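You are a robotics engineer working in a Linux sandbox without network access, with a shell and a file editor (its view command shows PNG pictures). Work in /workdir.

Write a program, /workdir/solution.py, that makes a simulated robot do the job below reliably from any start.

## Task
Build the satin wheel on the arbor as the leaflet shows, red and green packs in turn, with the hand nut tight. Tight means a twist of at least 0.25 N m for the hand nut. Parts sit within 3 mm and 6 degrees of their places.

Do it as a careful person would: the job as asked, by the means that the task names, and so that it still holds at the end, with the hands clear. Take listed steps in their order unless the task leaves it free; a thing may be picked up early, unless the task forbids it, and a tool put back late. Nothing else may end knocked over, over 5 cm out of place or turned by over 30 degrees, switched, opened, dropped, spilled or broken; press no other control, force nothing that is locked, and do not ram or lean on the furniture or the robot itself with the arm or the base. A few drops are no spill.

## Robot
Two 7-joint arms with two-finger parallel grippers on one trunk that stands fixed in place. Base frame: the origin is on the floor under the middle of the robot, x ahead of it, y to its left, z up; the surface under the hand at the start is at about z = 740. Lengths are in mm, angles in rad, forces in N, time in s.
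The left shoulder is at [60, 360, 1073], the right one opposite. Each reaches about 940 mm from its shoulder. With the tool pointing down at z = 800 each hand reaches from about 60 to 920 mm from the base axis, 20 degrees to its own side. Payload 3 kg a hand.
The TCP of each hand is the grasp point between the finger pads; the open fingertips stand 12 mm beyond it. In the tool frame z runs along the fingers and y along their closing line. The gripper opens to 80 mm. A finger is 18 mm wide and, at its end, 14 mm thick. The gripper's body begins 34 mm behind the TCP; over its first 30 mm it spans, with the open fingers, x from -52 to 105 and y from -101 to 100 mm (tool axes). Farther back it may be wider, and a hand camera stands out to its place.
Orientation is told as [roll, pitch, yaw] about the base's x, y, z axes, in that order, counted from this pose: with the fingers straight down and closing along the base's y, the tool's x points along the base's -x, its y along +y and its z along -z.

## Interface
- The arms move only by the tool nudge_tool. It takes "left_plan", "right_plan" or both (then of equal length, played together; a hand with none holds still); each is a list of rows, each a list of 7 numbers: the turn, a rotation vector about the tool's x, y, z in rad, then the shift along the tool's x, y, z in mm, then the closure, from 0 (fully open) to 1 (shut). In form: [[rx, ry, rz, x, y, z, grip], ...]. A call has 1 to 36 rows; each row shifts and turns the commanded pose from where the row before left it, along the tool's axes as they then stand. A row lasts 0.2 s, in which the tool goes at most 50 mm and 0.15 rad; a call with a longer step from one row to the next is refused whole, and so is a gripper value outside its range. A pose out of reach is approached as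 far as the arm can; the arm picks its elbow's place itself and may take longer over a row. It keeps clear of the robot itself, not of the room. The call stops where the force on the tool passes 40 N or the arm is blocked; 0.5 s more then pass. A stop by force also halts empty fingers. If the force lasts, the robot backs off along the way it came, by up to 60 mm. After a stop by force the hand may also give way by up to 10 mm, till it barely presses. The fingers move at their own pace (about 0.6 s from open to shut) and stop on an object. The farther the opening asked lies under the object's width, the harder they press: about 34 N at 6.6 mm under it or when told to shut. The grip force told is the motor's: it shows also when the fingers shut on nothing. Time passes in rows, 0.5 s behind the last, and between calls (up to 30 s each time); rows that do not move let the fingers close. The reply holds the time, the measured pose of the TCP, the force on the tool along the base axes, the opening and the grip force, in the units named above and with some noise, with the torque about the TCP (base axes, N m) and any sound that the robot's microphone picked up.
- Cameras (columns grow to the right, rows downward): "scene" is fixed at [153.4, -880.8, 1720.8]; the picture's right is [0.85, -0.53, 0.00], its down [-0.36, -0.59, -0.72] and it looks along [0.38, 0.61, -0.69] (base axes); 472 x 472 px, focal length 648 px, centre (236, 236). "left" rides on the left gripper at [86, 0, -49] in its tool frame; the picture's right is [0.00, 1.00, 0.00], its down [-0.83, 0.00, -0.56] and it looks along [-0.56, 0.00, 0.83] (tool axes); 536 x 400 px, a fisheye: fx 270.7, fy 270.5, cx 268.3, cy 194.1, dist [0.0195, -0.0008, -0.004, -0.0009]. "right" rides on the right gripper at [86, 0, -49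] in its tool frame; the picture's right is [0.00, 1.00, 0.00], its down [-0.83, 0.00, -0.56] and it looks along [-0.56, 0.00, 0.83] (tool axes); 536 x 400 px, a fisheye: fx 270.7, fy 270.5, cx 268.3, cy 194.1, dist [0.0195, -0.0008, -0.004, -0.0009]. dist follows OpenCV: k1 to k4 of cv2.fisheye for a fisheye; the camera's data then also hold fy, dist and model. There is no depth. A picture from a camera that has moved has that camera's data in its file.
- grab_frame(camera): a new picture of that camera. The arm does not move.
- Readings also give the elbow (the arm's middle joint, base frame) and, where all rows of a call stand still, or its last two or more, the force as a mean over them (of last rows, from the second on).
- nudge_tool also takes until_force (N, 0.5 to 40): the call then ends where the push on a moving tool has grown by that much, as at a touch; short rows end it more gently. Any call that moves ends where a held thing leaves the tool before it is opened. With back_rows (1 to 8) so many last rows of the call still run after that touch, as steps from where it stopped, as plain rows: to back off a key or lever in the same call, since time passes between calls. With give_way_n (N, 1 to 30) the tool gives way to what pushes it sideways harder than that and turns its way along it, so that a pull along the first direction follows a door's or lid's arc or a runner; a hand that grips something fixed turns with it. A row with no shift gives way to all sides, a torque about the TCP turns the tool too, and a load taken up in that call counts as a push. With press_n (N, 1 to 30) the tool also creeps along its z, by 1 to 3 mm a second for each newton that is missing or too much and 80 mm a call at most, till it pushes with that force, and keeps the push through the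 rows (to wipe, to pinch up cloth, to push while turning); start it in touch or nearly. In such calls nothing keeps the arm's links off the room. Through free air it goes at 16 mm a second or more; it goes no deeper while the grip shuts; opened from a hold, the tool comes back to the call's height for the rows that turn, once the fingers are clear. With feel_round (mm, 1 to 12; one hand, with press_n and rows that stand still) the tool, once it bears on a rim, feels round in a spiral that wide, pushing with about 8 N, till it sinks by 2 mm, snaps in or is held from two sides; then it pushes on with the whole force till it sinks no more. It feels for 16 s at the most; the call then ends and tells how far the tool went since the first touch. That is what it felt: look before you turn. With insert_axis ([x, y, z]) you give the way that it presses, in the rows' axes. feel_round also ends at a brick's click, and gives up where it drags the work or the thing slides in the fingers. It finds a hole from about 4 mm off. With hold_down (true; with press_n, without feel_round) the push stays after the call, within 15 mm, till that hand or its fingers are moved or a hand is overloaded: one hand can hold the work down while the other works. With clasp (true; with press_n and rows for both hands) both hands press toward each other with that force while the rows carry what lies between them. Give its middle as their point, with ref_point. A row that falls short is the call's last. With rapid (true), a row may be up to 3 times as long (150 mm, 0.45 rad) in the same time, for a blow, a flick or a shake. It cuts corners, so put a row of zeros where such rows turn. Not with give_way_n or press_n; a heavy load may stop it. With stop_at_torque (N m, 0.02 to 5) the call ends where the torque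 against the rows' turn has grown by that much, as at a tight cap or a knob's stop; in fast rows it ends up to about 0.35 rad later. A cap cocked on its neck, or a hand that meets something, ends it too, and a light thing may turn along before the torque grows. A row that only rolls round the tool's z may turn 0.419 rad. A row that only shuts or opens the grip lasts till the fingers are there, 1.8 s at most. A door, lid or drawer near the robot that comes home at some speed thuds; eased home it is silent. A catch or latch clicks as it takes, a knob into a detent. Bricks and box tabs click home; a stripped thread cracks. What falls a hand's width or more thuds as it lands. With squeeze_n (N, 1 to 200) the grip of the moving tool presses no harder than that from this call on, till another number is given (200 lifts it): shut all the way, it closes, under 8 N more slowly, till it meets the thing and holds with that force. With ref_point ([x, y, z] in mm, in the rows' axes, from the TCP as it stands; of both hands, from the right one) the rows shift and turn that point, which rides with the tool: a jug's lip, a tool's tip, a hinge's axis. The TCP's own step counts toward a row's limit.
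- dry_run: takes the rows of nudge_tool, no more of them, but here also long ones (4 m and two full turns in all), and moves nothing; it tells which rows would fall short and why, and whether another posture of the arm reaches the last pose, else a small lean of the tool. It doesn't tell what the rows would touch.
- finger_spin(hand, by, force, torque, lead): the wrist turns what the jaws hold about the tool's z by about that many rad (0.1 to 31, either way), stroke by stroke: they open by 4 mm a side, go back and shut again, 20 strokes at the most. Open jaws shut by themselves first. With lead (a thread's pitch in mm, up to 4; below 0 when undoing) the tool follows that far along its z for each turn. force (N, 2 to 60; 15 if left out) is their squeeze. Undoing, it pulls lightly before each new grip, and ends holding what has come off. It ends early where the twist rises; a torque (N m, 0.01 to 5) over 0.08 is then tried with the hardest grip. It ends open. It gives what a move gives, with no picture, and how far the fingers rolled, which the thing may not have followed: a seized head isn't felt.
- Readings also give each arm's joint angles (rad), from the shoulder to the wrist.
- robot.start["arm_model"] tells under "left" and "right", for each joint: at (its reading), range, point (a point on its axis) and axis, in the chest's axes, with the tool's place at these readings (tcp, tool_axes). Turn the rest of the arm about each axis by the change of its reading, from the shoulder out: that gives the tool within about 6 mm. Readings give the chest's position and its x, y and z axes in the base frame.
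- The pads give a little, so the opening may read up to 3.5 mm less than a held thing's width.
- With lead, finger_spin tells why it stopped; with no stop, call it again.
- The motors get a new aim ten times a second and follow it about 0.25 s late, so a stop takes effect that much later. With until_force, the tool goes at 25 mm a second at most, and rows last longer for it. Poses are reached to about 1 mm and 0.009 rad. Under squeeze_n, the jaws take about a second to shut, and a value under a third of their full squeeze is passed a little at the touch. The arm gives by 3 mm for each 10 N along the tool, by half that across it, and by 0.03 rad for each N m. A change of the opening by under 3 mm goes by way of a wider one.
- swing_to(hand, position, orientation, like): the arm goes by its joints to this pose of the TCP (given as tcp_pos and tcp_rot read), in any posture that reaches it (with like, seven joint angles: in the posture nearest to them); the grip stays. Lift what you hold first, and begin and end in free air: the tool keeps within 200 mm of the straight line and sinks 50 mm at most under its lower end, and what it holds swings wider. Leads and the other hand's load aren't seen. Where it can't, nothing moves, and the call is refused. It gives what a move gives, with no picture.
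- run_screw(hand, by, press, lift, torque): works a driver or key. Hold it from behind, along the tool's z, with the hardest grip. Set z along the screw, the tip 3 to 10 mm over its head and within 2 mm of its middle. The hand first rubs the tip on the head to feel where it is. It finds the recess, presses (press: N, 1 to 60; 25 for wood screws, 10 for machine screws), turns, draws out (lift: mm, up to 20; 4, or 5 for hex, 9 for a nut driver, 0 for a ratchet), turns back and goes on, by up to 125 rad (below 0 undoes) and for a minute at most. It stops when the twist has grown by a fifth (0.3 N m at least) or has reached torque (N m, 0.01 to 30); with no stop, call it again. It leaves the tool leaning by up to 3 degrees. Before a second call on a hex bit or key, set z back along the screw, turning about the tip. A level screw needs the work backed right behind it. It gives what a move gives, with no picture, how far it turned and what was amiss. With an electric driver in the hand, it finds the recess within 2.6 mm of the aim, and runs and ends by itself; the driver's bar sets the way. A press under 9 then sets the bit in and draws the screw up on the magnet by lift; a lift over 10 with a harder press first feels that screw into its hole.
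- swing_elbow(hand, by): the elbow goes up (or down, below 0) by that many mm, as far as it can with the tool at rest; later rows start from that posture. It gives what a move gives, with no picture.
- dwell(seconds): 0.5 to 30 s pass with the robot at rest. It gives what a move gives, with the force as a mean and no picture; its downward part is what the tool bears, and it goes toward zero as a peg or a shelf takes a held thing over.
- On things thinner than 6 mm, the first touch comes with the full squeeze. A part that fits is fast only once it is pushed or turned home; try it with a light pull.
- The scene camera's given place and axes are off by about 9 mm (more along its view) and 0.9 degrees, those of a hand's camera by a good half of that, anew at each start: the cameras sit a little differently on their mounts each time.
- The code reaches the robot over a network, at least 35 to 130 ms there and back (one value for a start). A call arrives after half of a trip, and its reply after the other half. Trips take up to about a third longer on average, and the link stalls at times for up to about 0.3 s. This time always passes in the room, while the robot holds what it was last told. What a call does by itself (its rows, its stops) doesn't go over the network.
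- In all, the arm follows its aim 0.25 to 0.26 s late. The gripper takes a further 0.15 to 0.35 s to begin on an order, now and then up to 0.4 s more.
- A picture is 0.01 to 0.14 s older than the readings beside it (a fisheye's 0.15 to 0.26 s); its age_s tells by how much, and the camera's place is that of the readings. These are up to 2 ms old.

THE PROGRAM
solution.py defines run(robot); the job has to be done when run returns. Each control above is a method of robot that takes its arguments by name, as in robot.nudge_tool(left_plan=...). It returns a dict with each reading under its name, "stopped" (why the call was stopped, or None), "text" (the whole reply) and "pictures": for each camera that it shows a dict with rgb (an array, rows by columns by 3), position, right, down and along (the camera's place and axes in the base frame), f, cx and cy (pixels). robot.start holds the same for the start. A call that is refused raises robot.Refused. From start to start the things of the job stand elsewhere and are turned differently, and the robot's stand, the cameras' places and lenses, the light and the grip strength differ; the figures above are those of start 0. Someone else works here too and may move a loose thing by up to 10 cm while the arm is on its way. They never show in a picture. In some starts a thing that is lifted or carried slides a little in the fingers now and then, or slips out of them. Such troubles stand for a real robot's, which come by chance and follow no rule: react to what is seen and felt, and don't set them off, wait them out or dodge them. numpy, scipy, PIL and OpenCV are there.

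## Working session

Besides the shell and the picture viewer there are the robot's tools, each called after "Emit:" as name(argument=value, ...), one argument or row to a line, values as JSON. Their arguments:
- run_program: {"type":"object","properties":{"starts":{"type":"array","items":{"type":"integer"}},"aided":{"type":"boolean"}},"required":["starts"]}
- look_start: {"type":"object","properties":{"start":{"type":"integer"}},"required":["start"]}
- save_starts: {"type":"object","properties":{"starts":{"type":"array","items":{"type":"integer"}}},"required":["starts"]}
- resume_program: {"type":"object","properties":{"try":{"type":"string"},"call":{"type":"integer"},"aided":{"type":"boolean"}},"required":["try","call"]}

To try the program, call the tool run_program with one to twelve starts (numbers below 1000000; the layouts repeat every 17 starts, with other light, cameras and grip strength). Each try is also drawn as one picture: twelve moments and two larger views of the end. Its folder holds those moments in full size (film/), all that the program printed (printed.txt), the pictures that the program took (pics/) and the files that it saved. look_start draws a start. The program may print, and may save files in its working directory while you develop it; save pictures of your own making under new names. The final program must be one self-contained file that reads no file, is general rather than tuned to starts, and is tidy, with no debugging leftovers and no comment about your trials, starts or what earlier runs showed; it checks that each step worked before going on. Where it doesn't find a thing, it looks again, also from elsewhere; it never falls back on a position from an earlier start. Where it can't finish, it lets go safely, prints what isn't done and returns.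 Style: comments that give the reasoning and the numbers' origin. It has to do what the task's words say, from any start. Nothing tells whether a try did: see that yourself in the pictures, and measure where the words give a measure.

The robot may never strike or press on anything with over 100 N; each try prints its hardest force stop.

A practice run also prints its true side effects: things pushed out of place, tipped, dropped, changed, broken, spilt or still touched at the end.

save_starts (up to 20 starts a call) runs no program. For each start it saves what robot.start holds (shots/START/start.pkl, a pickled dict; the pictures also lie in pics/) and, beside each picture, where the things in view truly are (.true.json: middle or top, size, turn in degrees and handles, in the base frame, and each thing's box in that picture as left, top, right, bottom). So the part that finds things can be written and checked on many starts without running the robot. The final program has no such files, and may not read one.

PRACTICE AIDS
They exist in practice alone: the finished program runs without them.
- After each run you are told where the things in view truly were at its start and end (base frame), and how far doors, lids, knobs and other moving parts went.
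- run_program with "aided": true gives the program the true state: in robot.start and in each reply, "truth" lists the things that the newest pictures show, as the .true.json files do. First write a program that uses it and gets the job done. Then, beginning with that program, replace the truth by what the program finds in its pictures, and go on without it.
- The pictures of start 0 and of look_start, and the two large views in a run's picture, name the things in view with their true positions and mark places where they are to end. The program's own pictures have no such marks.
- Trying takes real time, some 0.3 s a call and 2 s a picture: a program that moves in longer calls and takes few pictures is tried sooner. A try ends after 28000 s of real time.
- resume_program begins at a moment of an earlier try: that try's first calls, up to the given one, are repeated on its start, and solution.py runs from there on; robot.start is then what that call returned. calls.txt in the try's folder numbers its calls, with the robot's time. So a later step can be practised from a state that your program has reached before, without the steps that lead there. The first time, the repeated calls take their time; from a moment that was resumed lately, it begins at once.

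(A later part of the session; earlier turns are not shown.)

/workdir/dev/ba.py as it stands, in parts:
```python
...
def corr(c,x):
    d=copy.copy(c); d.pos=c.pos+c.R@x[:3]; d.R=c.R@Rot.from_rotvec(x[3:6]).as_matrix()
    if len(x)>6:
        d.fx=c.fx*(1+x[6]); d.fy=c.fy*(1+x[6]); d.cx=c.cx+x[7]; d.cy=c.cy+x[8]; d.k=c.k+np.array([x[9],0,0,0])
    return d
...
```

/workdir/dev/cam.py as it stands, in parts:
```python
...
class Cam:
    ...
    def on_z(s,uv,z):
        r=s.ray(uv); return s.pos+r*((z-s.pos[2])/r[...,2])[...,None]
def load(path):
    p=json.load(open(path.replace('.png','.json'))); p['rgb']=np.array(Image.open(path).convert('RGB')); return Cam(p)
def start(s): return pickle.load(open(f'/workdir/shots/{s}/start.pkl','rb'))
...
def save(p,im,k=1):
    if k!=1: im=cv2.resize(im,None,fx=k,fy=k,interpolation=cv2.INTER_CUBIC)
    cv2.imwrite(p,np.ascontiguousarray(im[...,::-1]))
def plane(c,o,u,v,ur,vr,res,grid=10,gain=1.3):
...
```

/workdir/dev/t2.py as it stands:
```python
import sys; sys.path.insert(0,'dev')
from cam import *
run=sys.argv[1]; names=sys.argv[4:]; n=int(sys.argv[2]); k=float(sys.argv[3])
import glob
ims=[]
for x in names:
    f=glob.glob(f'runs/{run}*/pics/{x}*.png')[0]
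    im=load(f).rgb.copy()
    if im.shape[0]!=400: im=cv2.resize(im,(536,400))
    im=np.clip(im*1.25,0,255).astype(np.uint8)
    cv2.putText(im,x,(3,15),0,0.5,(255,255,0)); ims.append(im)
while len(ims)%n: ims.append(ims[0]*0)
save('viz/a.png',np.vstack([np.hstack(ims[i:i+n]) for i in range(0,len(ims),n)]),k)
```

View /workdir/viz/a.png

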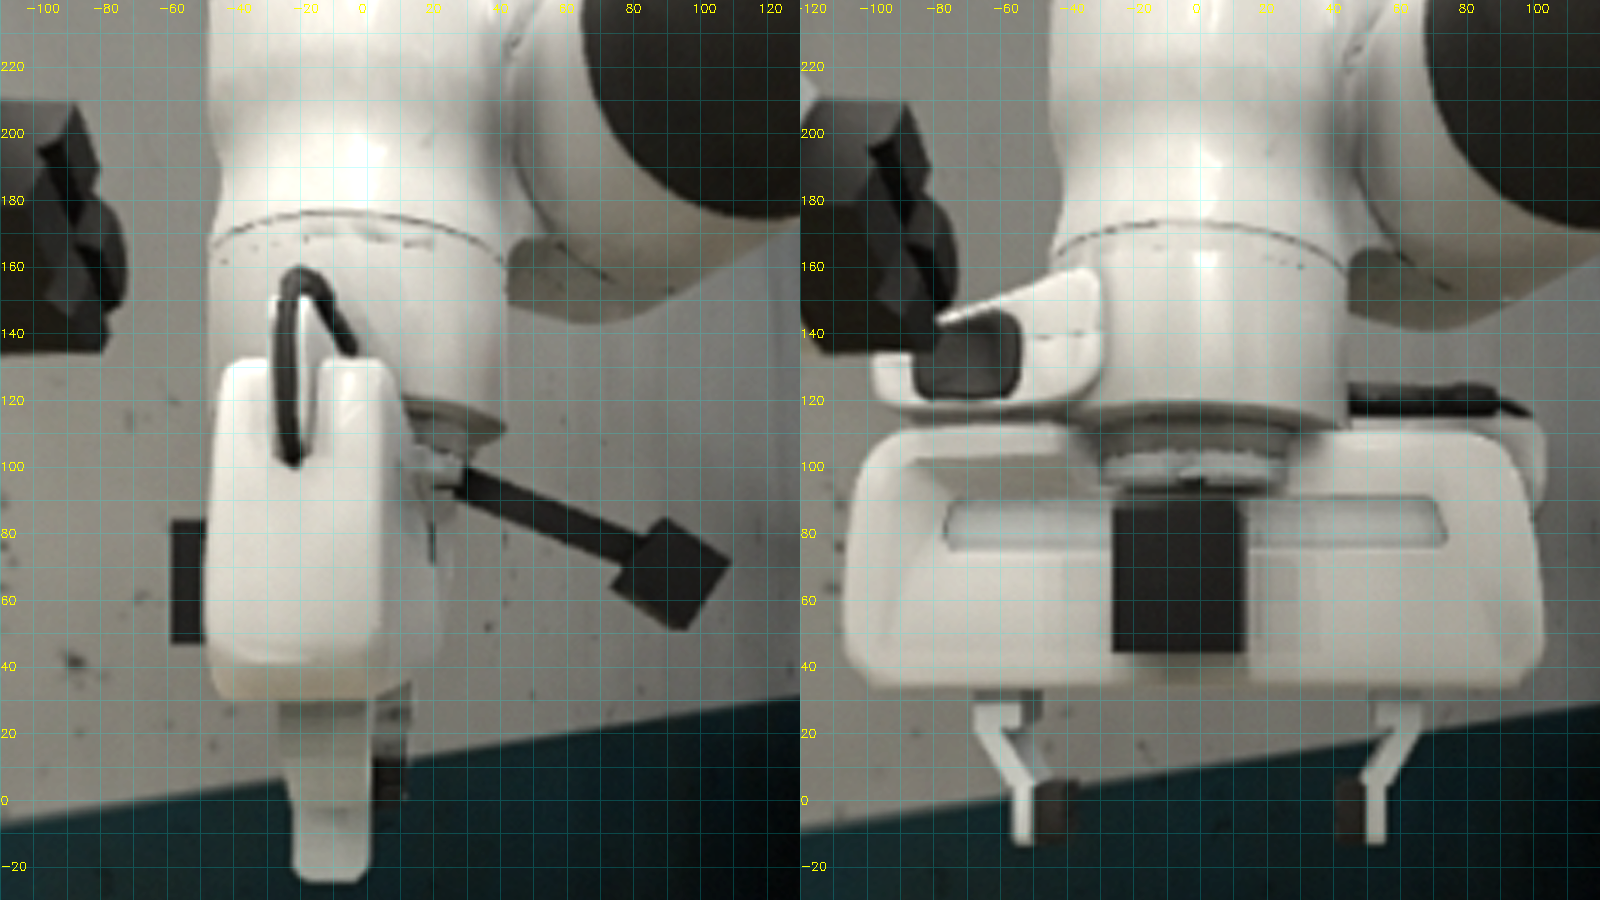

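View /workdir/viz/b.png

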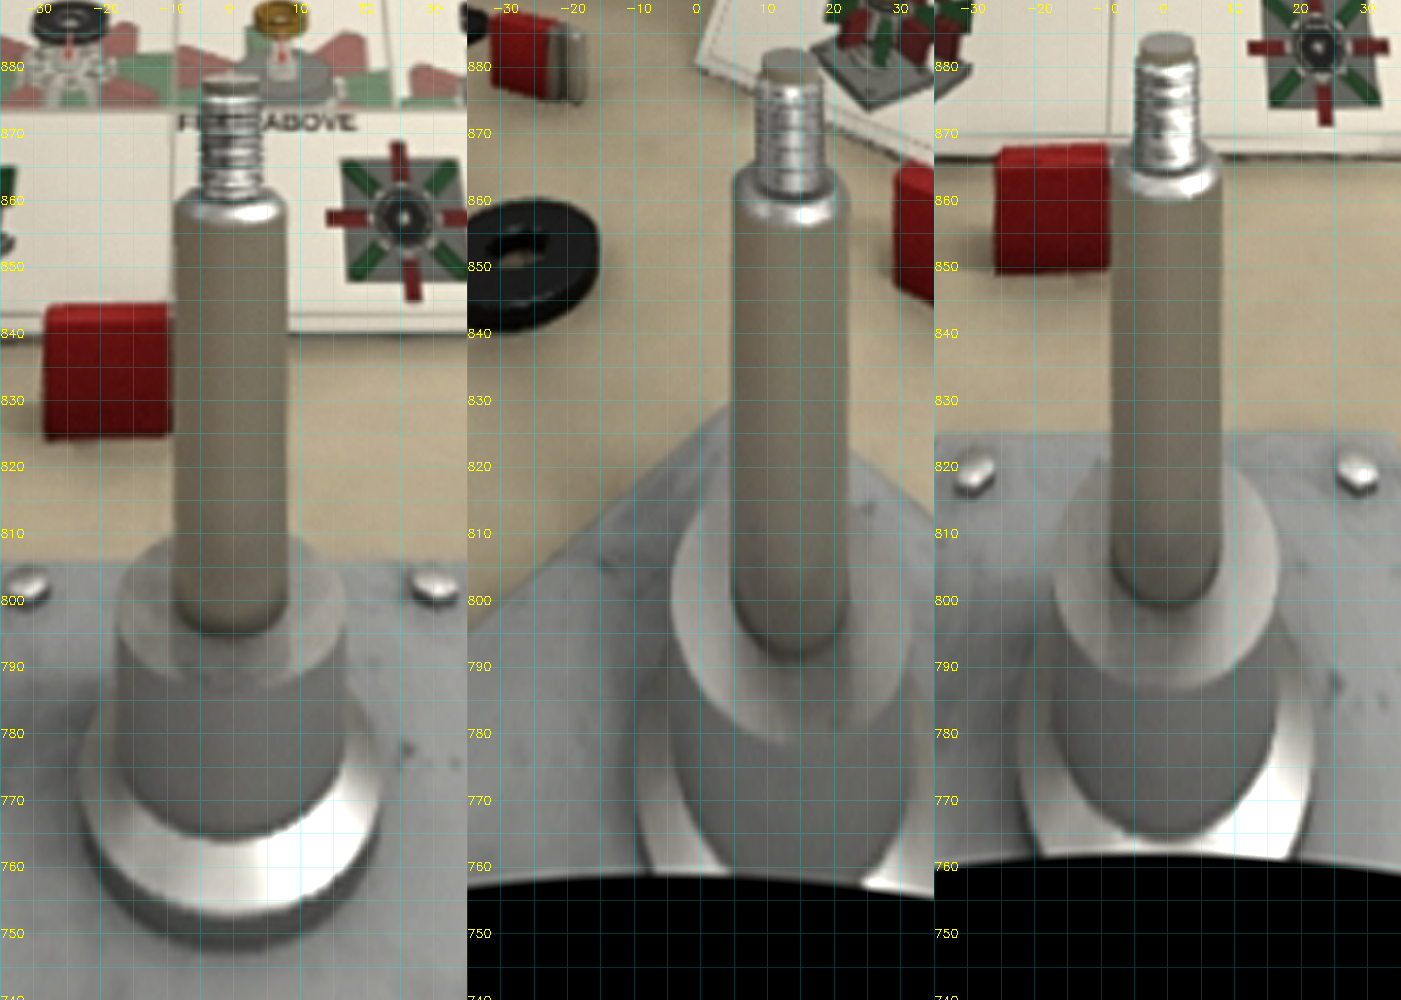

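```bash
cd /workdir; cat > dev/t3.py <<'E'
import sys; sys.path.insert(0,'dev')
from ba import *
cal=pickle.load(open('dev/cal0.pkl','rb'))
def L(n,run='004'): 
    f=glob.glob(f'runs/{run}_start0/pics/{n}*.png')[0]; return corr(load(f),cal['right' if 'right' in f else 'left'][0])
if __name__=='__main__':
    ims=[]
    for n in ('085','087'):
        c=L(n); A=np.array([670,-20,0.]); d=A-c.pos; d[2]=0; d/=np.linalg.norm(d); u=np.array([d[1],-d[0],0])
        ims.append(plane(c,A,u,[0,0,1],(-35,35),(735,885),0.15,5))
    a=plane(L('006'),[670,-20,750],[0,-1,0],[1,0,0],(-75,75),(-75,75),0.15,5)
    save('viz/b.png',np.hstack(ims+[a]))
E
python3 dev/t3.py; python3 dev/t2.py 004 4 0.85 003 006 008 011 013 015 018 020 022 025 027 037
```

```text
(no output)
```

View /workdir/viz/b.png

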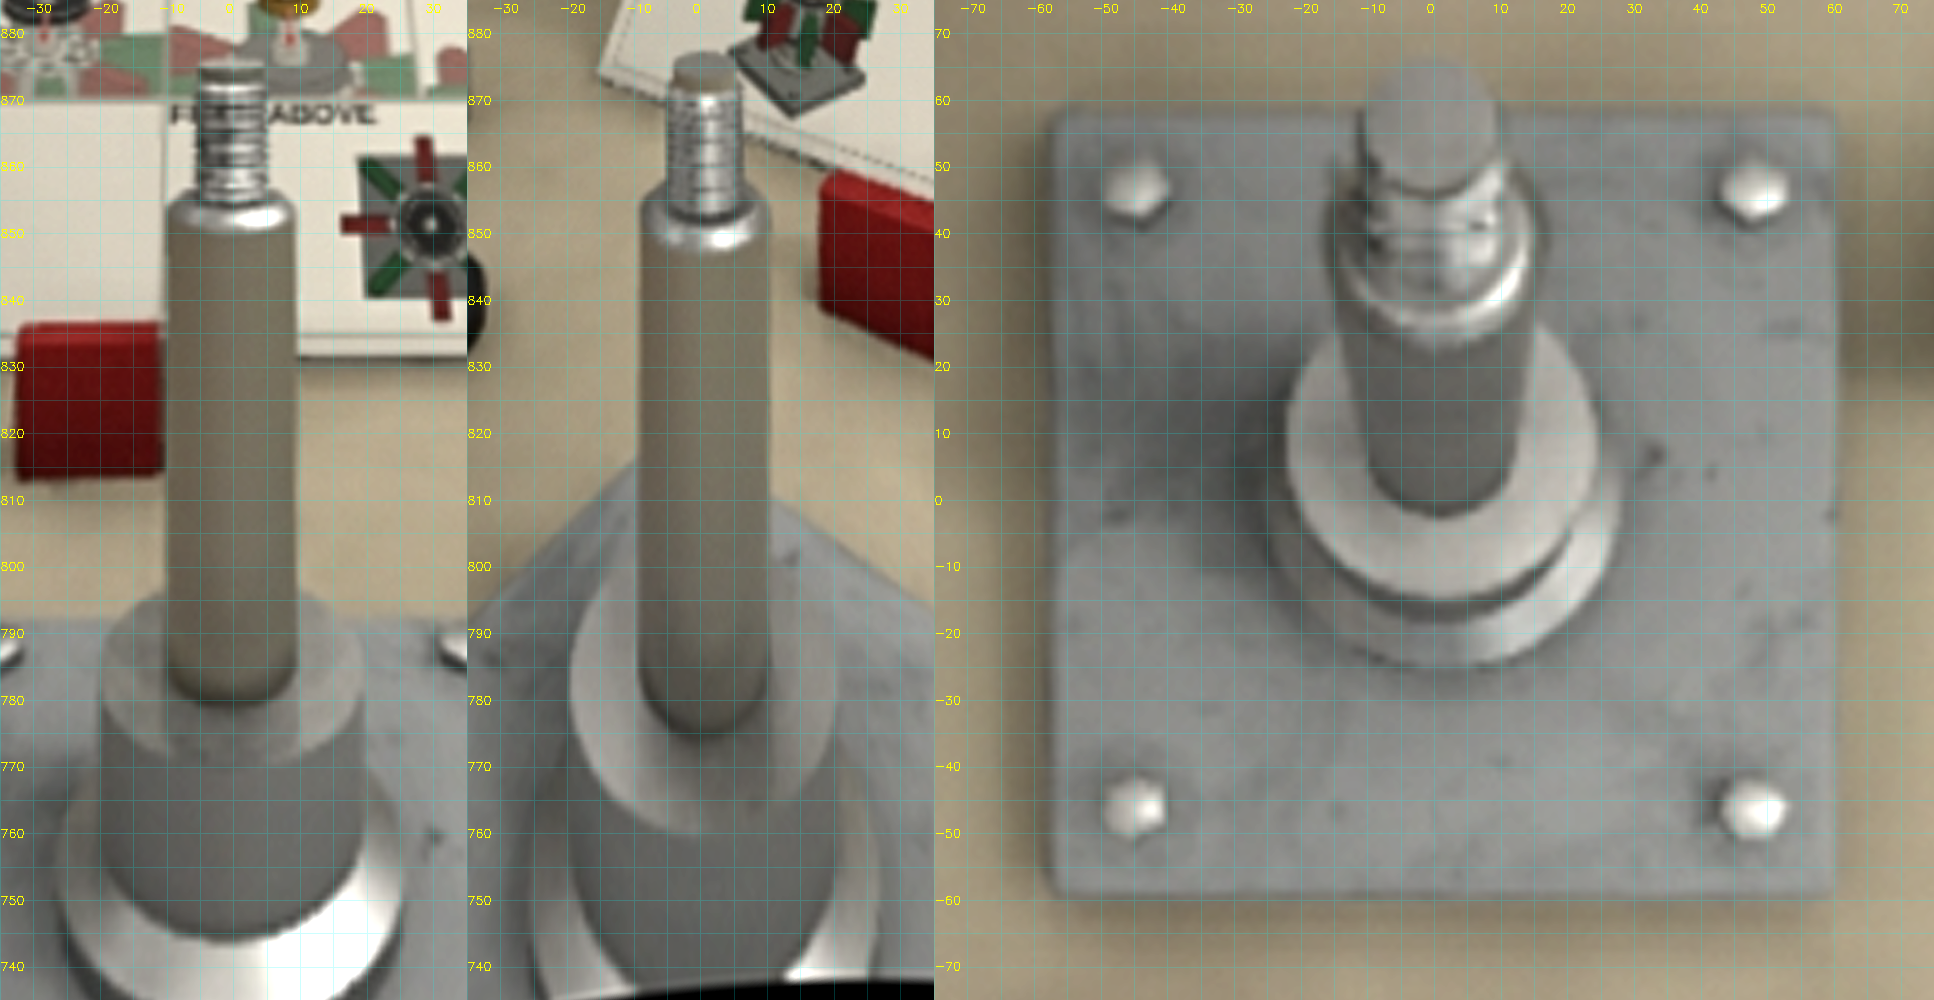

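View /workdir/viz/a.png

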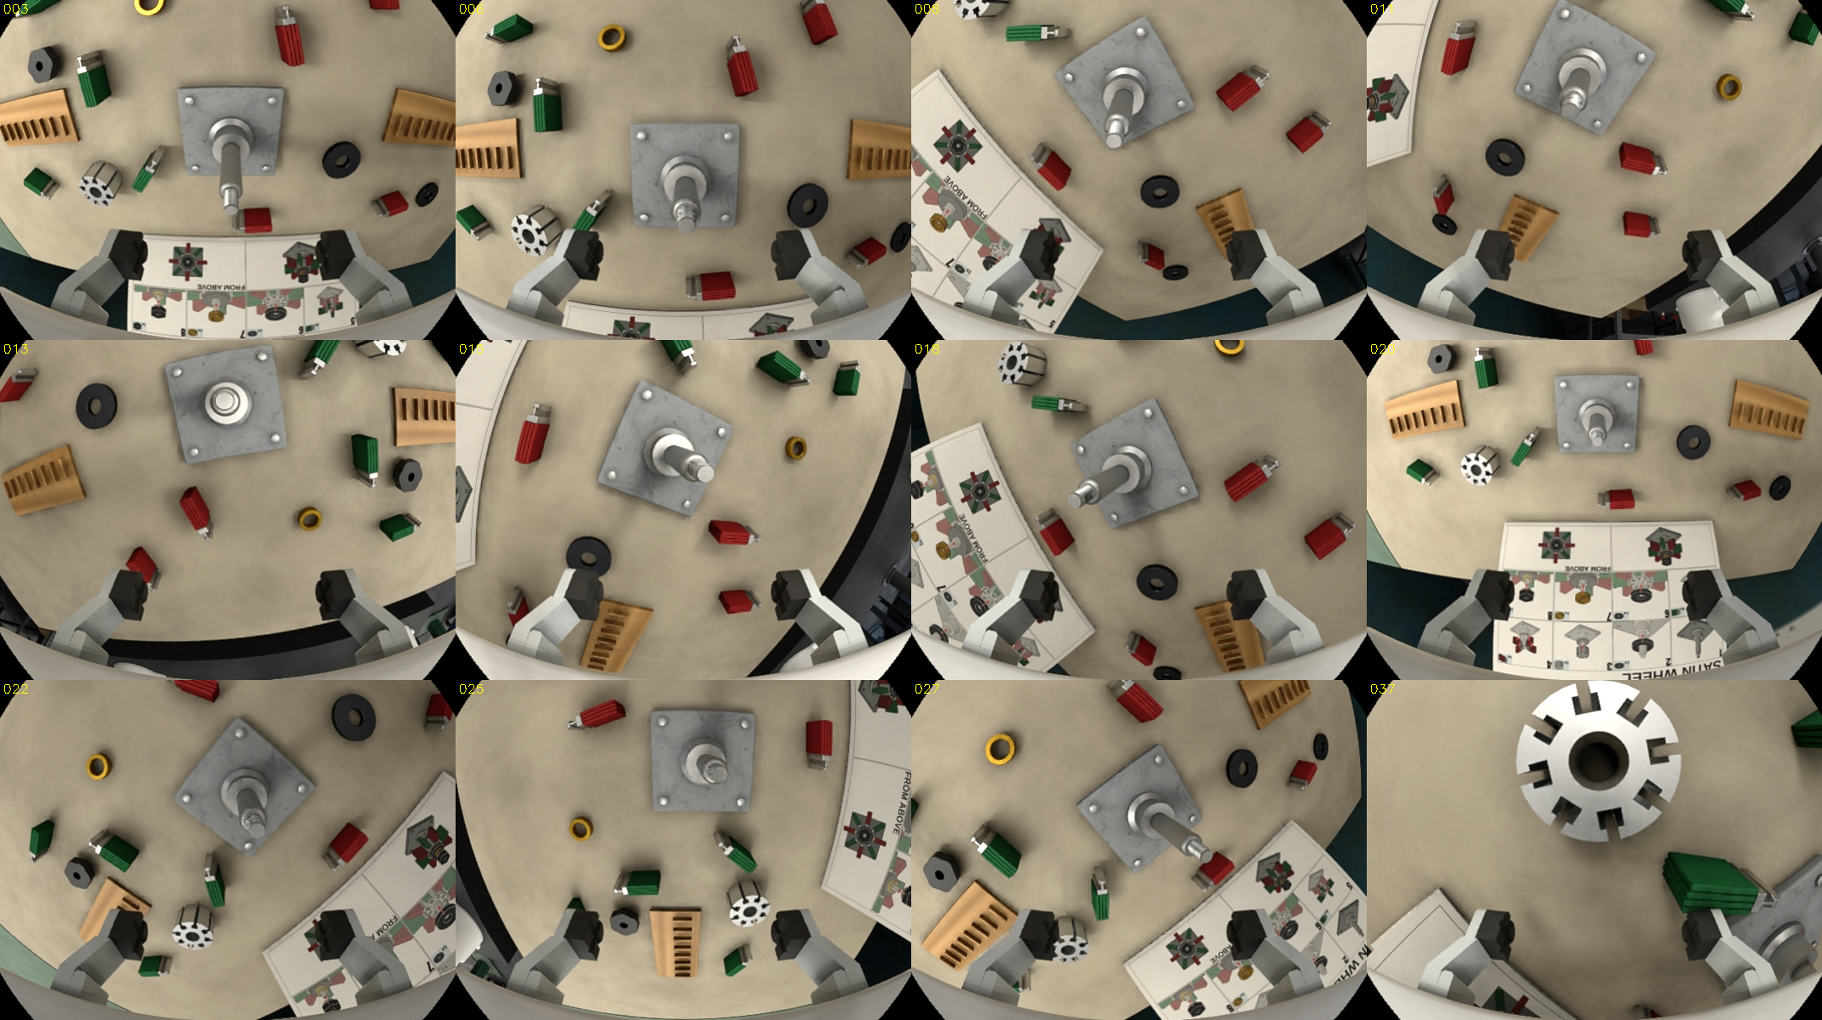

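```bash
cd /workdir; cat > dev/t4.py <<'E'
import sys; sys.path.insert(0,'dev')
from cam import *
rows=[]
for s in (1,3,5,7,9,12,13,16):
    st=start(s); row=[]
    for h in ('left','right'):
        c=Cam(st['pictures'][h]); im=c.rgb.astype(np.float32)
        v,u=np.mgrid[0:400:4,0:536:4]; P=c.on_z(np.stack([u,v],-1),740)
        m=(P[...,0]>400)&(P[...,0]<860)&(abs(P[...,1])<500)&(v<250)
        t=np.median(im[::4,::4][m],0); print(s,h,t)
        l=np.log((cv2.GaussianBlur(im,(0,0),0.7)+4)/(t+4))
        a=l[...,0]-l[...,1]; b=l[...,2]-l[...,1]
        vis=np.stack([128+a*300,128+0*a,128+b*300],-1)
        row+= [c.rgb[:300]] if h=='left' else []
        row+=[np.clip(vis,0,255).astype(np.uint8)[:300]]
    rows.append(np.hstack(row))
save('viz/a.png',np.vstack(rows),0.8)
E
python3 dev/t4.py
```

```text
1 left [138. 134. 119.]
1 right [150. 139. 120.]
3 left [147. 129. 109.]
3 right [154. 142. 123.]
5 left [112. 104.  91.]
5 right [115. 105.  91.]
7 left [142.  123.5 103. ]
7 right [161. 145. 123.]
9 left [115. 104.  85.]
9 right [140. 127. 109.]
12 left [119. 109.  94.]
12 right [155.  141.5 119. ]
13 left [193. 179. 145.]
13 right [172. 153. 123.]
16 left [146. 135. 114.]
16 right [156. 140. 119.]
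```

View /workdir/viz/a.png

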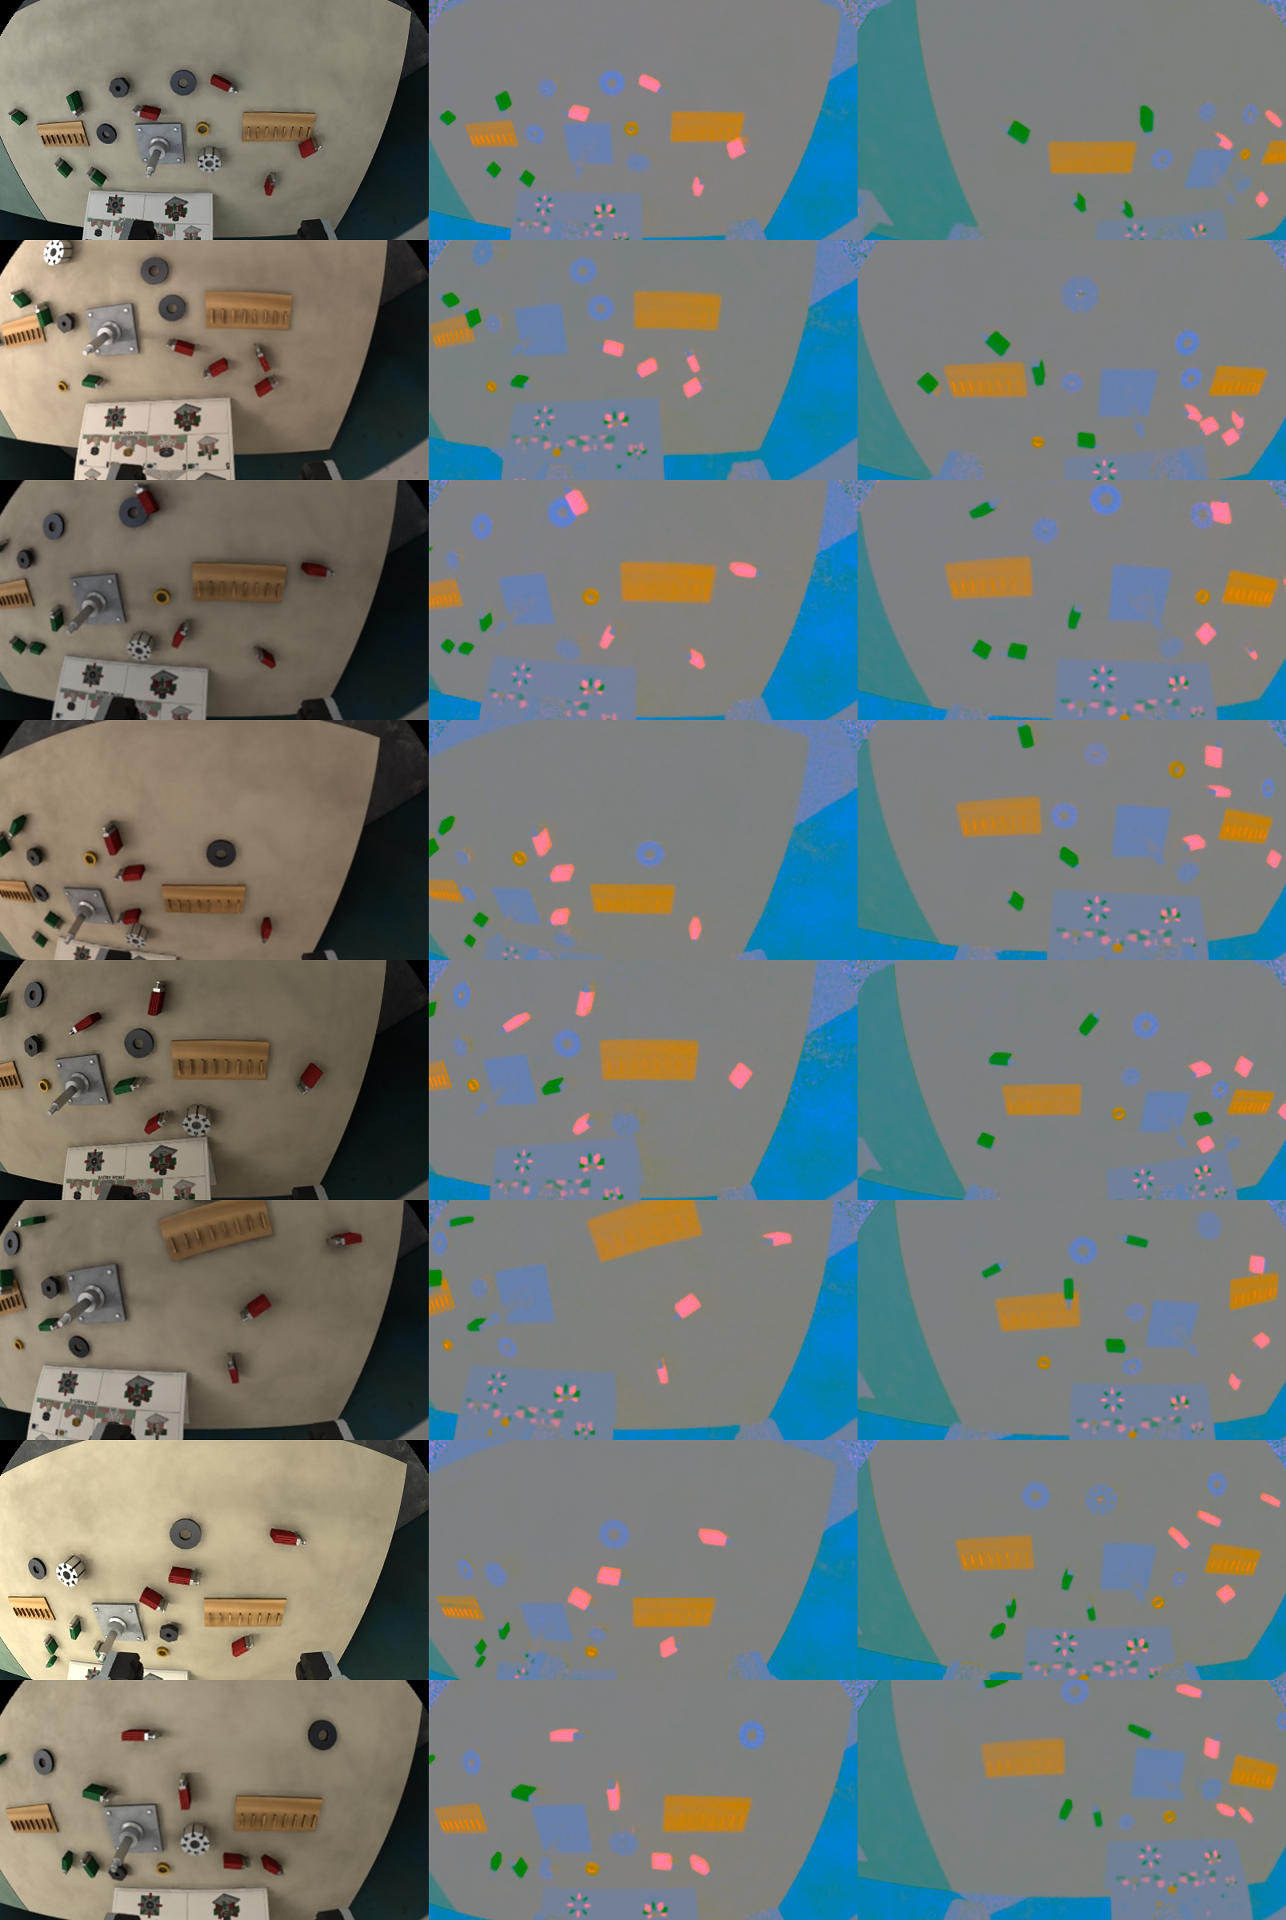

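```bash
mkdir -p /workdir/dev/src; cd /workdir; cat > dev/src/10_base.py <<'E'
import itertools
import math

import cv2
import numpy as np
from scipy import ndimage
from scipy.optimize import least_squares
from scipy.spatial.transform import Rotation

# ----------------------------------------------------------------------------
# Poses and solids (mm and rad; a pose is a 4 x 4 matrix)
# ----------------------------------------------------------------------------

UP = np.array([0.0, 0.0, 1.0])
DEG = math.pi / 180
FINGERS_DOWN = np.diag([-1.0, 1.0, -1.0, 1.0])  # the tool at roll = pitch = yaw = 0


def shift(x=0.0, y=0.0, z=0.0):
    pose = np.eye(4)
    pose[:3, 3] = x, y, z
    return pose


def turn(x=0.0, y=0.0, z=0.0):
    """The pose of a rotation vector."""
    pose = np.eye(4)
    pose[:3, :3] = cv2.Rodrigues(np.array([x, y, z], float))[0]
    return pose


def step(six):
    return shift(*six[:3]) @ turn(*six[3:])


def between(a, b):
    """Shift and rotation vector that lead from pose a to pose b, in a's axes."""
    rel = inverse(a) @ b
    return np.r_[rel[:3, 3], Rotation.from_matrix(rel[:3, :3]).as_rotvec()]


def inverse(pose):
    out = np.eye(4)
    out[:3, :3] = pose[:3, :3].T
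    out[:3, 3] = -pose[:3, :3].T @ pose[:3, 3]
    return out


def apply(pose, points):
    return np.asarray(points, float) @ pose[:3, :3].T + pose[:3, 3]


def unit(v):
    return v / (np.linalg.norm(v, axis=-1, keepdims=True) + 1e-12)


def wrap(angle, period=2 * math.pi):
    return (angle + period / 2) % period - period / 2


def heading(pose):
    return math.atan2(pose[1, 0], pose[0, 0])


def lean(pose):
    """Angle between the pose's z axis and the vertical, whichever end is up."""
    return math.acos(min(1.0, abs(pose[2, 2])))


def apart(a, b):
    return float(np.linalg.norm(a[:3, 3] - b[:3, 3]))


def circle(radius, z, count=48):
    a = np.arange(count) * 2 * math.pi / count
    return np.c_[radius * np.cos(a), radius * np.sin(a), np.full(count, float(z))]


class Solid:
    """A box, or a cylinder about its z axis."""

    def __init__(self, pose, half, rounded=False):
        self.pose, self.half, self.rounded = pose, np.array(half, float), rounded

    @staticmethod
    def box(xs, ys, zs):
        span = np.sort([xs, ys, zs], axis=1)
        return Solid(shift(*span.mean(axis=1)), (span[:, 1] - span[:, 0]) / 2)

    @staticmethod
    def cylinder(radius, low, high):
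        return Solid(shift(z=(low + high) / 2), (radius, radius, (high - low) / 2), True)

    def at(self, pose):
        return Solid(pose @ self.pose, self.half, self.rounded)

    def distance(self, points):
        """Signed distance of points from the surface."""
        q = np.abs((points - self.pose[:3, 3]) @ self.pose[:3, :3])
        if self.rounded:
            q = np.stack([np.hypot(q[..., 0], q[..., 1]), q[..., 2]], axis=-1) - self.half[1:]
        else:
            q = q - self.half
        return np.linalg.norm(np.maximum(q, 0), axis=-1) + np.minimum(q.max(axis=-1), 0)

    def corners(self):
        if self.rounded:
            own = np.vstack([circle(self.half[0], s * self.half[2]) for s in (-1, 1)])
        else:
            own = np.array(list(itertools.product((-1, 1), repeat=3))) * self.half
        return apply(self.pose, own)

    def skin(self, spacing):
        """Points all over the surface."""
        grid = np.stack(np.meshgrid(*[np.linspace(-1, 1, math.ceil(2 * h / spacing) + 1)
                                      for h in self.half]), axis=-1).reshape(-1, 3)
        grid = grid[np.abs(grid).max(axis=1) > 0.999]
        if self.rounded:
            grid[:, :2] = unit(grid[:, :2]) * np.abs(grid[:, :2]).max(axis=1, keepdims=True)
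        return apply(self.pose, grid * self.half)

    def hides(self, eye, points):
        """Whether the solid lies between the eye and each point."""
        back = inverse(self.pose)
        start, way = apply(back, eye), (points - eye) @ self.pose[:3, :3] + 1e-9
        ends = np.stack([(-self.half - start) / way, (self.half - start) / way])
        first, last = ends.min(axis=0).max(axis=-1), ends.max(axis=0).min(axis=-1)
        if self.rounded:
            a, b = (way[:, :2] ** 2).sum(axis=1), way[:, :2] @ start[:2]
            root = np.sqrt(np.maximum(b * b - a * (start[:2] @ start[:2] - self.half[0] ** 2), 0))
            first, last = np.maximum(first, (-b - root) / a), np.minimum(last, (-b + root) / a)
        return (first < last) & (first < 1) & (last > 0)


E
cat > dev/src/20_view.py <<'E'
# ----------------------------------------------------------------------------
# The hand
# ----------------------------------------------------------------------------

TABLE_Z = 740.0  # from the task; the calibration measures it anew
TIP = 12.0       # the fingertips stand this far beyond the TCP


def finger_solids(opening):
    """Pad, slanted middle and root of both fingers in the tool frame (read off side views)."""
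    return [Solid.box((-x, x), (side * (opening / 2 + inner), side * (opening / 2 + outer)), zs)
            for side in (-1, 1)
            for x, inner, outer, zs in ((9, 0, 14, (-7, TIP)), (10, 8, 20, (-14, -7)),
                                        (10.5, 12, 26, (-34, -14)))]


# The rest of the hand: palm, housing, the block on its back, the camera, the camera's
# rod and the wrist. The outer bounds are the task's, the steps are read off side views.
BODY = [Solid.box((-21, 21), (-101, 100), (-60, -34)), Solid.box((-32, 32), (-103, 103), (-108, -60)),
        Solid.box((-52, -20), (-20, 20), (-85, -46)), Solid.box((74, 110), (-18, 18), (-86, -47)),
        Solid.box((30, 76), (-8, 8), (-100, -68)), Solid.cylinder(48, -260, -108)]


# ----------------------------------------------------------------------------
# Pictures
# ----------------------------------------------------------------------------

def ramp(value, low, high):
    return np.clip((value - low) / (high - low), 0, 1)


def sample(image, pixels):
    """Bilinear values of an image at an array of (column, row) pairs."""
    flat = pixels.reshape(-1, 2).astype(np.float32)
    count = len(flat)
    flat = np.vstack([flat, np.zeros((256 - count % 256, 2), np.float32)]).reshape(-1, 256, 2)
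    out = cv2.remap(image, flat, None, cv2.INTER_LINEAR, borderValue=0)
    return out.reshape((-1,) + image.shape[2:])[:count].reshape(pixels.shape[:-1] + image.shape[2:])


class Mount:
    """How a hand camera truly sits, as a small step from where it is said to sit."""

    def __init__(self):
        self.error = np.eye(4)
        self.table_colour = None


class View:
    """One fisheye picture, with the pose of the tool that carried the camera."""

    def __init__(self, picture, mount, tool, opening):
        self.rgb = np.asarray(picture["rgb"], np.float32)
        self.mount, self.tool, self.opening = mount, tool, opening
        self.told = shift(*picture["position"])
        axes = np.array([picture["right"], picture["down"], picture["along"]], float).T
        self.told[:3, :3] = Rotation.from_matrix(axes).as_matrix()
        self.focal = np.array([picture["f"], picture["fy"]])
        self.centre = np.array([picture["cx"], picture["cy"]])
        self.lens = np.r_[np.asarray(picture["dist"], float)[::-1], 1.0]
        self.maps = {}

    @property
    def pose(self):
        return self.told @ self.mount.error

    @property
    def eye(self):
        return self.pose[:3, 3]

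    def project(self, points, pose=None):
        pose = self.pose if pose is None else pose
        q = (points - pose[:3, 3]) @ pose[:3, :3]
        off = np.hypot(q[..., 0], q[..., 1]) + 1e-9
        angle = np.minimum(np.arctan2(off, q[..., 2]), 1.5)
        bent = angle * np.polyval(self.lens, angle * angle)
        return self.centre + self.focal * q[..., :2] * (bent / off)[..., None]

    def usable(self, pixels):
        """Whether pixels show the room rather than the lens's rim, the palm or a finger."""
        if "free" not in self.maps:
            rows, columns = self.rgb.shape[:2]
            free = np.zeros((rows, columns), np.uint8)
            cv2.circle(free, tuple(int(c) for c in self.centre), int(1.04 * self.focal[0]), 1, -1)
            free[:2] = free[-2:] = free[:, :2] = free[:, -2:] = 0
            for solid in finger_solids(self.opening) + BODY[:1]:
                outline = self.project(apply(self.tool, solid.skin(12)))
                cv2.fillConvexPoly(free, cv2.convexHull(outline.round().astype(np.int32)), 0)
            self.maps["free"] = cv2.erode(free, np.ones((5, 5), np.uint8)).astype(np.float32)
        return sample(self.maps["free"], pixels) > 0.99

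    def table_colour(self):
        """The table fills most of the work area, so the median there is its colour."""
        spots = np.stack(np.meshgrid(np.arange(400, 860, 10), np.arange(-500, 500, 10), [TABLE_Z]),
                         axis=-1).reshape(-1, 3)
        pixels = self.project(spots)
        return np.median(sample(self.rgb, pixels[self.usable(pixels)]), axis=0)

    def likeness(self, colour):
        """How much each pixel looks like a material, from 0 to 1.

        Hues are log ratios against the table's colour, which takes out the lamp, the
        camera's cast and the shadows. The limits lie midway between the materials' values.
        """
        if colour not in self.maps:
            level = np.log((cv2.GaussianBlur(self.rgb, (0, 0), 0.7) + 4) / (self.mount.table_colour + 4))
            red, blue, light = level[..., 0] - level[..., 1], level[..., 2] - level[..., 1], level[..., 1]
            grey = ramp(blue - red, 0.06, 0.2) * ramp(red, -0.36, -0.26) * ramp(-blue, -0.5, -0.4)
            self.maps[colour] = {
                "red": lambda: ramp(red, 0.3, 0.7) * ramp(blue, -0.35, -0.15),
                "green": lambda: ramp(-red, 0.3, 0.6) * ramp(-blue, -0.2, 0.0),
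                "brass": lambda: ramp(-blue, 0.4, 0.8),
                "wood": lambda: ramp(-blue, 0.1, 0.25) * ramp(red, 0.05, 0.2),
                "grey": lambda: grey,
                "paper": lambda: ramp(blue - red, 0.03, 0.1),
                "black": lambda: np.maximum(grey * ramp(-light, 0.1, 0.4),
                                            ramp(-light, 0.9, 1.4) * ramp(-abs(red), -0.35, -0.2)),
            }[colour]().astype(np.float32)
        return self.maps[colour]


E
cat > dev/lib.py <<'E'
import glob, json, pickle, sys, time
from PIL import Image
for f in sorted(glob.glob('/workdir/dev/src/*.py')): exec(compile(open(f).read(),f,'exec'))
np.set_printoptions(suppress=True,linewidth=200,precision=3)
def save(p,im,k=1):
    im=np.clip(im,0,255).astype(np.uint8)
    if k!=1: im=cv2.resize(im,None,fx=k,fy=k,interpolation=cv2.INTER_CUBIC)
    cv2.imwrite(p,np.ascontiguousarray(im[...,::-1]))
NOM=np.eye(4); NOM[:3,:3]=np.array([[0,1,0],[-0.8262,0,-0.5633],[-0.5633,0,0.8262]]).T; NOM[:3,3]=[86.1,0,-49.4]
def loadview(f,mount,opening=80):
    p=json.load(open(f.replace('.png','.json'))); p['rgb']=np.array(Image.open(f).convert('RGB'))
    v=View(p,mount,None,opening); v.tool=v.told@inverse(NOM); v.name=f.split('/')[-1][:-4]
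    if mount.table_colour is None: mount.table_colour=v.table_colour()
    return v
def grid(ims,n):
    H=max(i.shape[0] for i in ims); W=max(i.shape[1] for i in ims)
    ims=[np.pad(i,((0,H-i.shape[0]),(0,W-i.shape[1]),(0,0))) for i in ims]
    while len(ims)%n: ims.append(ims[0]*0)
    return np.vstack([np.hstack(ims[i:i+n]) for i in range(0,len(ims),n)])
E
cat > dev/t5.py <<'E'
exec(open('dev/lib.py').read())
ims=[]
for s,h in ((0,'left'),(13,'left'),(5,'right')):
    m=Mount(); v=loadview(f'shots/{s}/pics/000_{h}.png',m)
    uv=np.stack(np.meshgrid(np.arange(536),np.arange(400)),-1)
    ims+=[v.rgb*(0.5+0.5*v.usable(uv)[...,None]),np.stack([v.likeness(c) for c in ('red','green','grey')],-1)*255,np.stack([v.likeness(c) for c in ('wood','brass','black')],-1)*255]
save('viz/a.png',grid(ims,3))
E
python3 dev/t5.py
```

```text
(no output)
```

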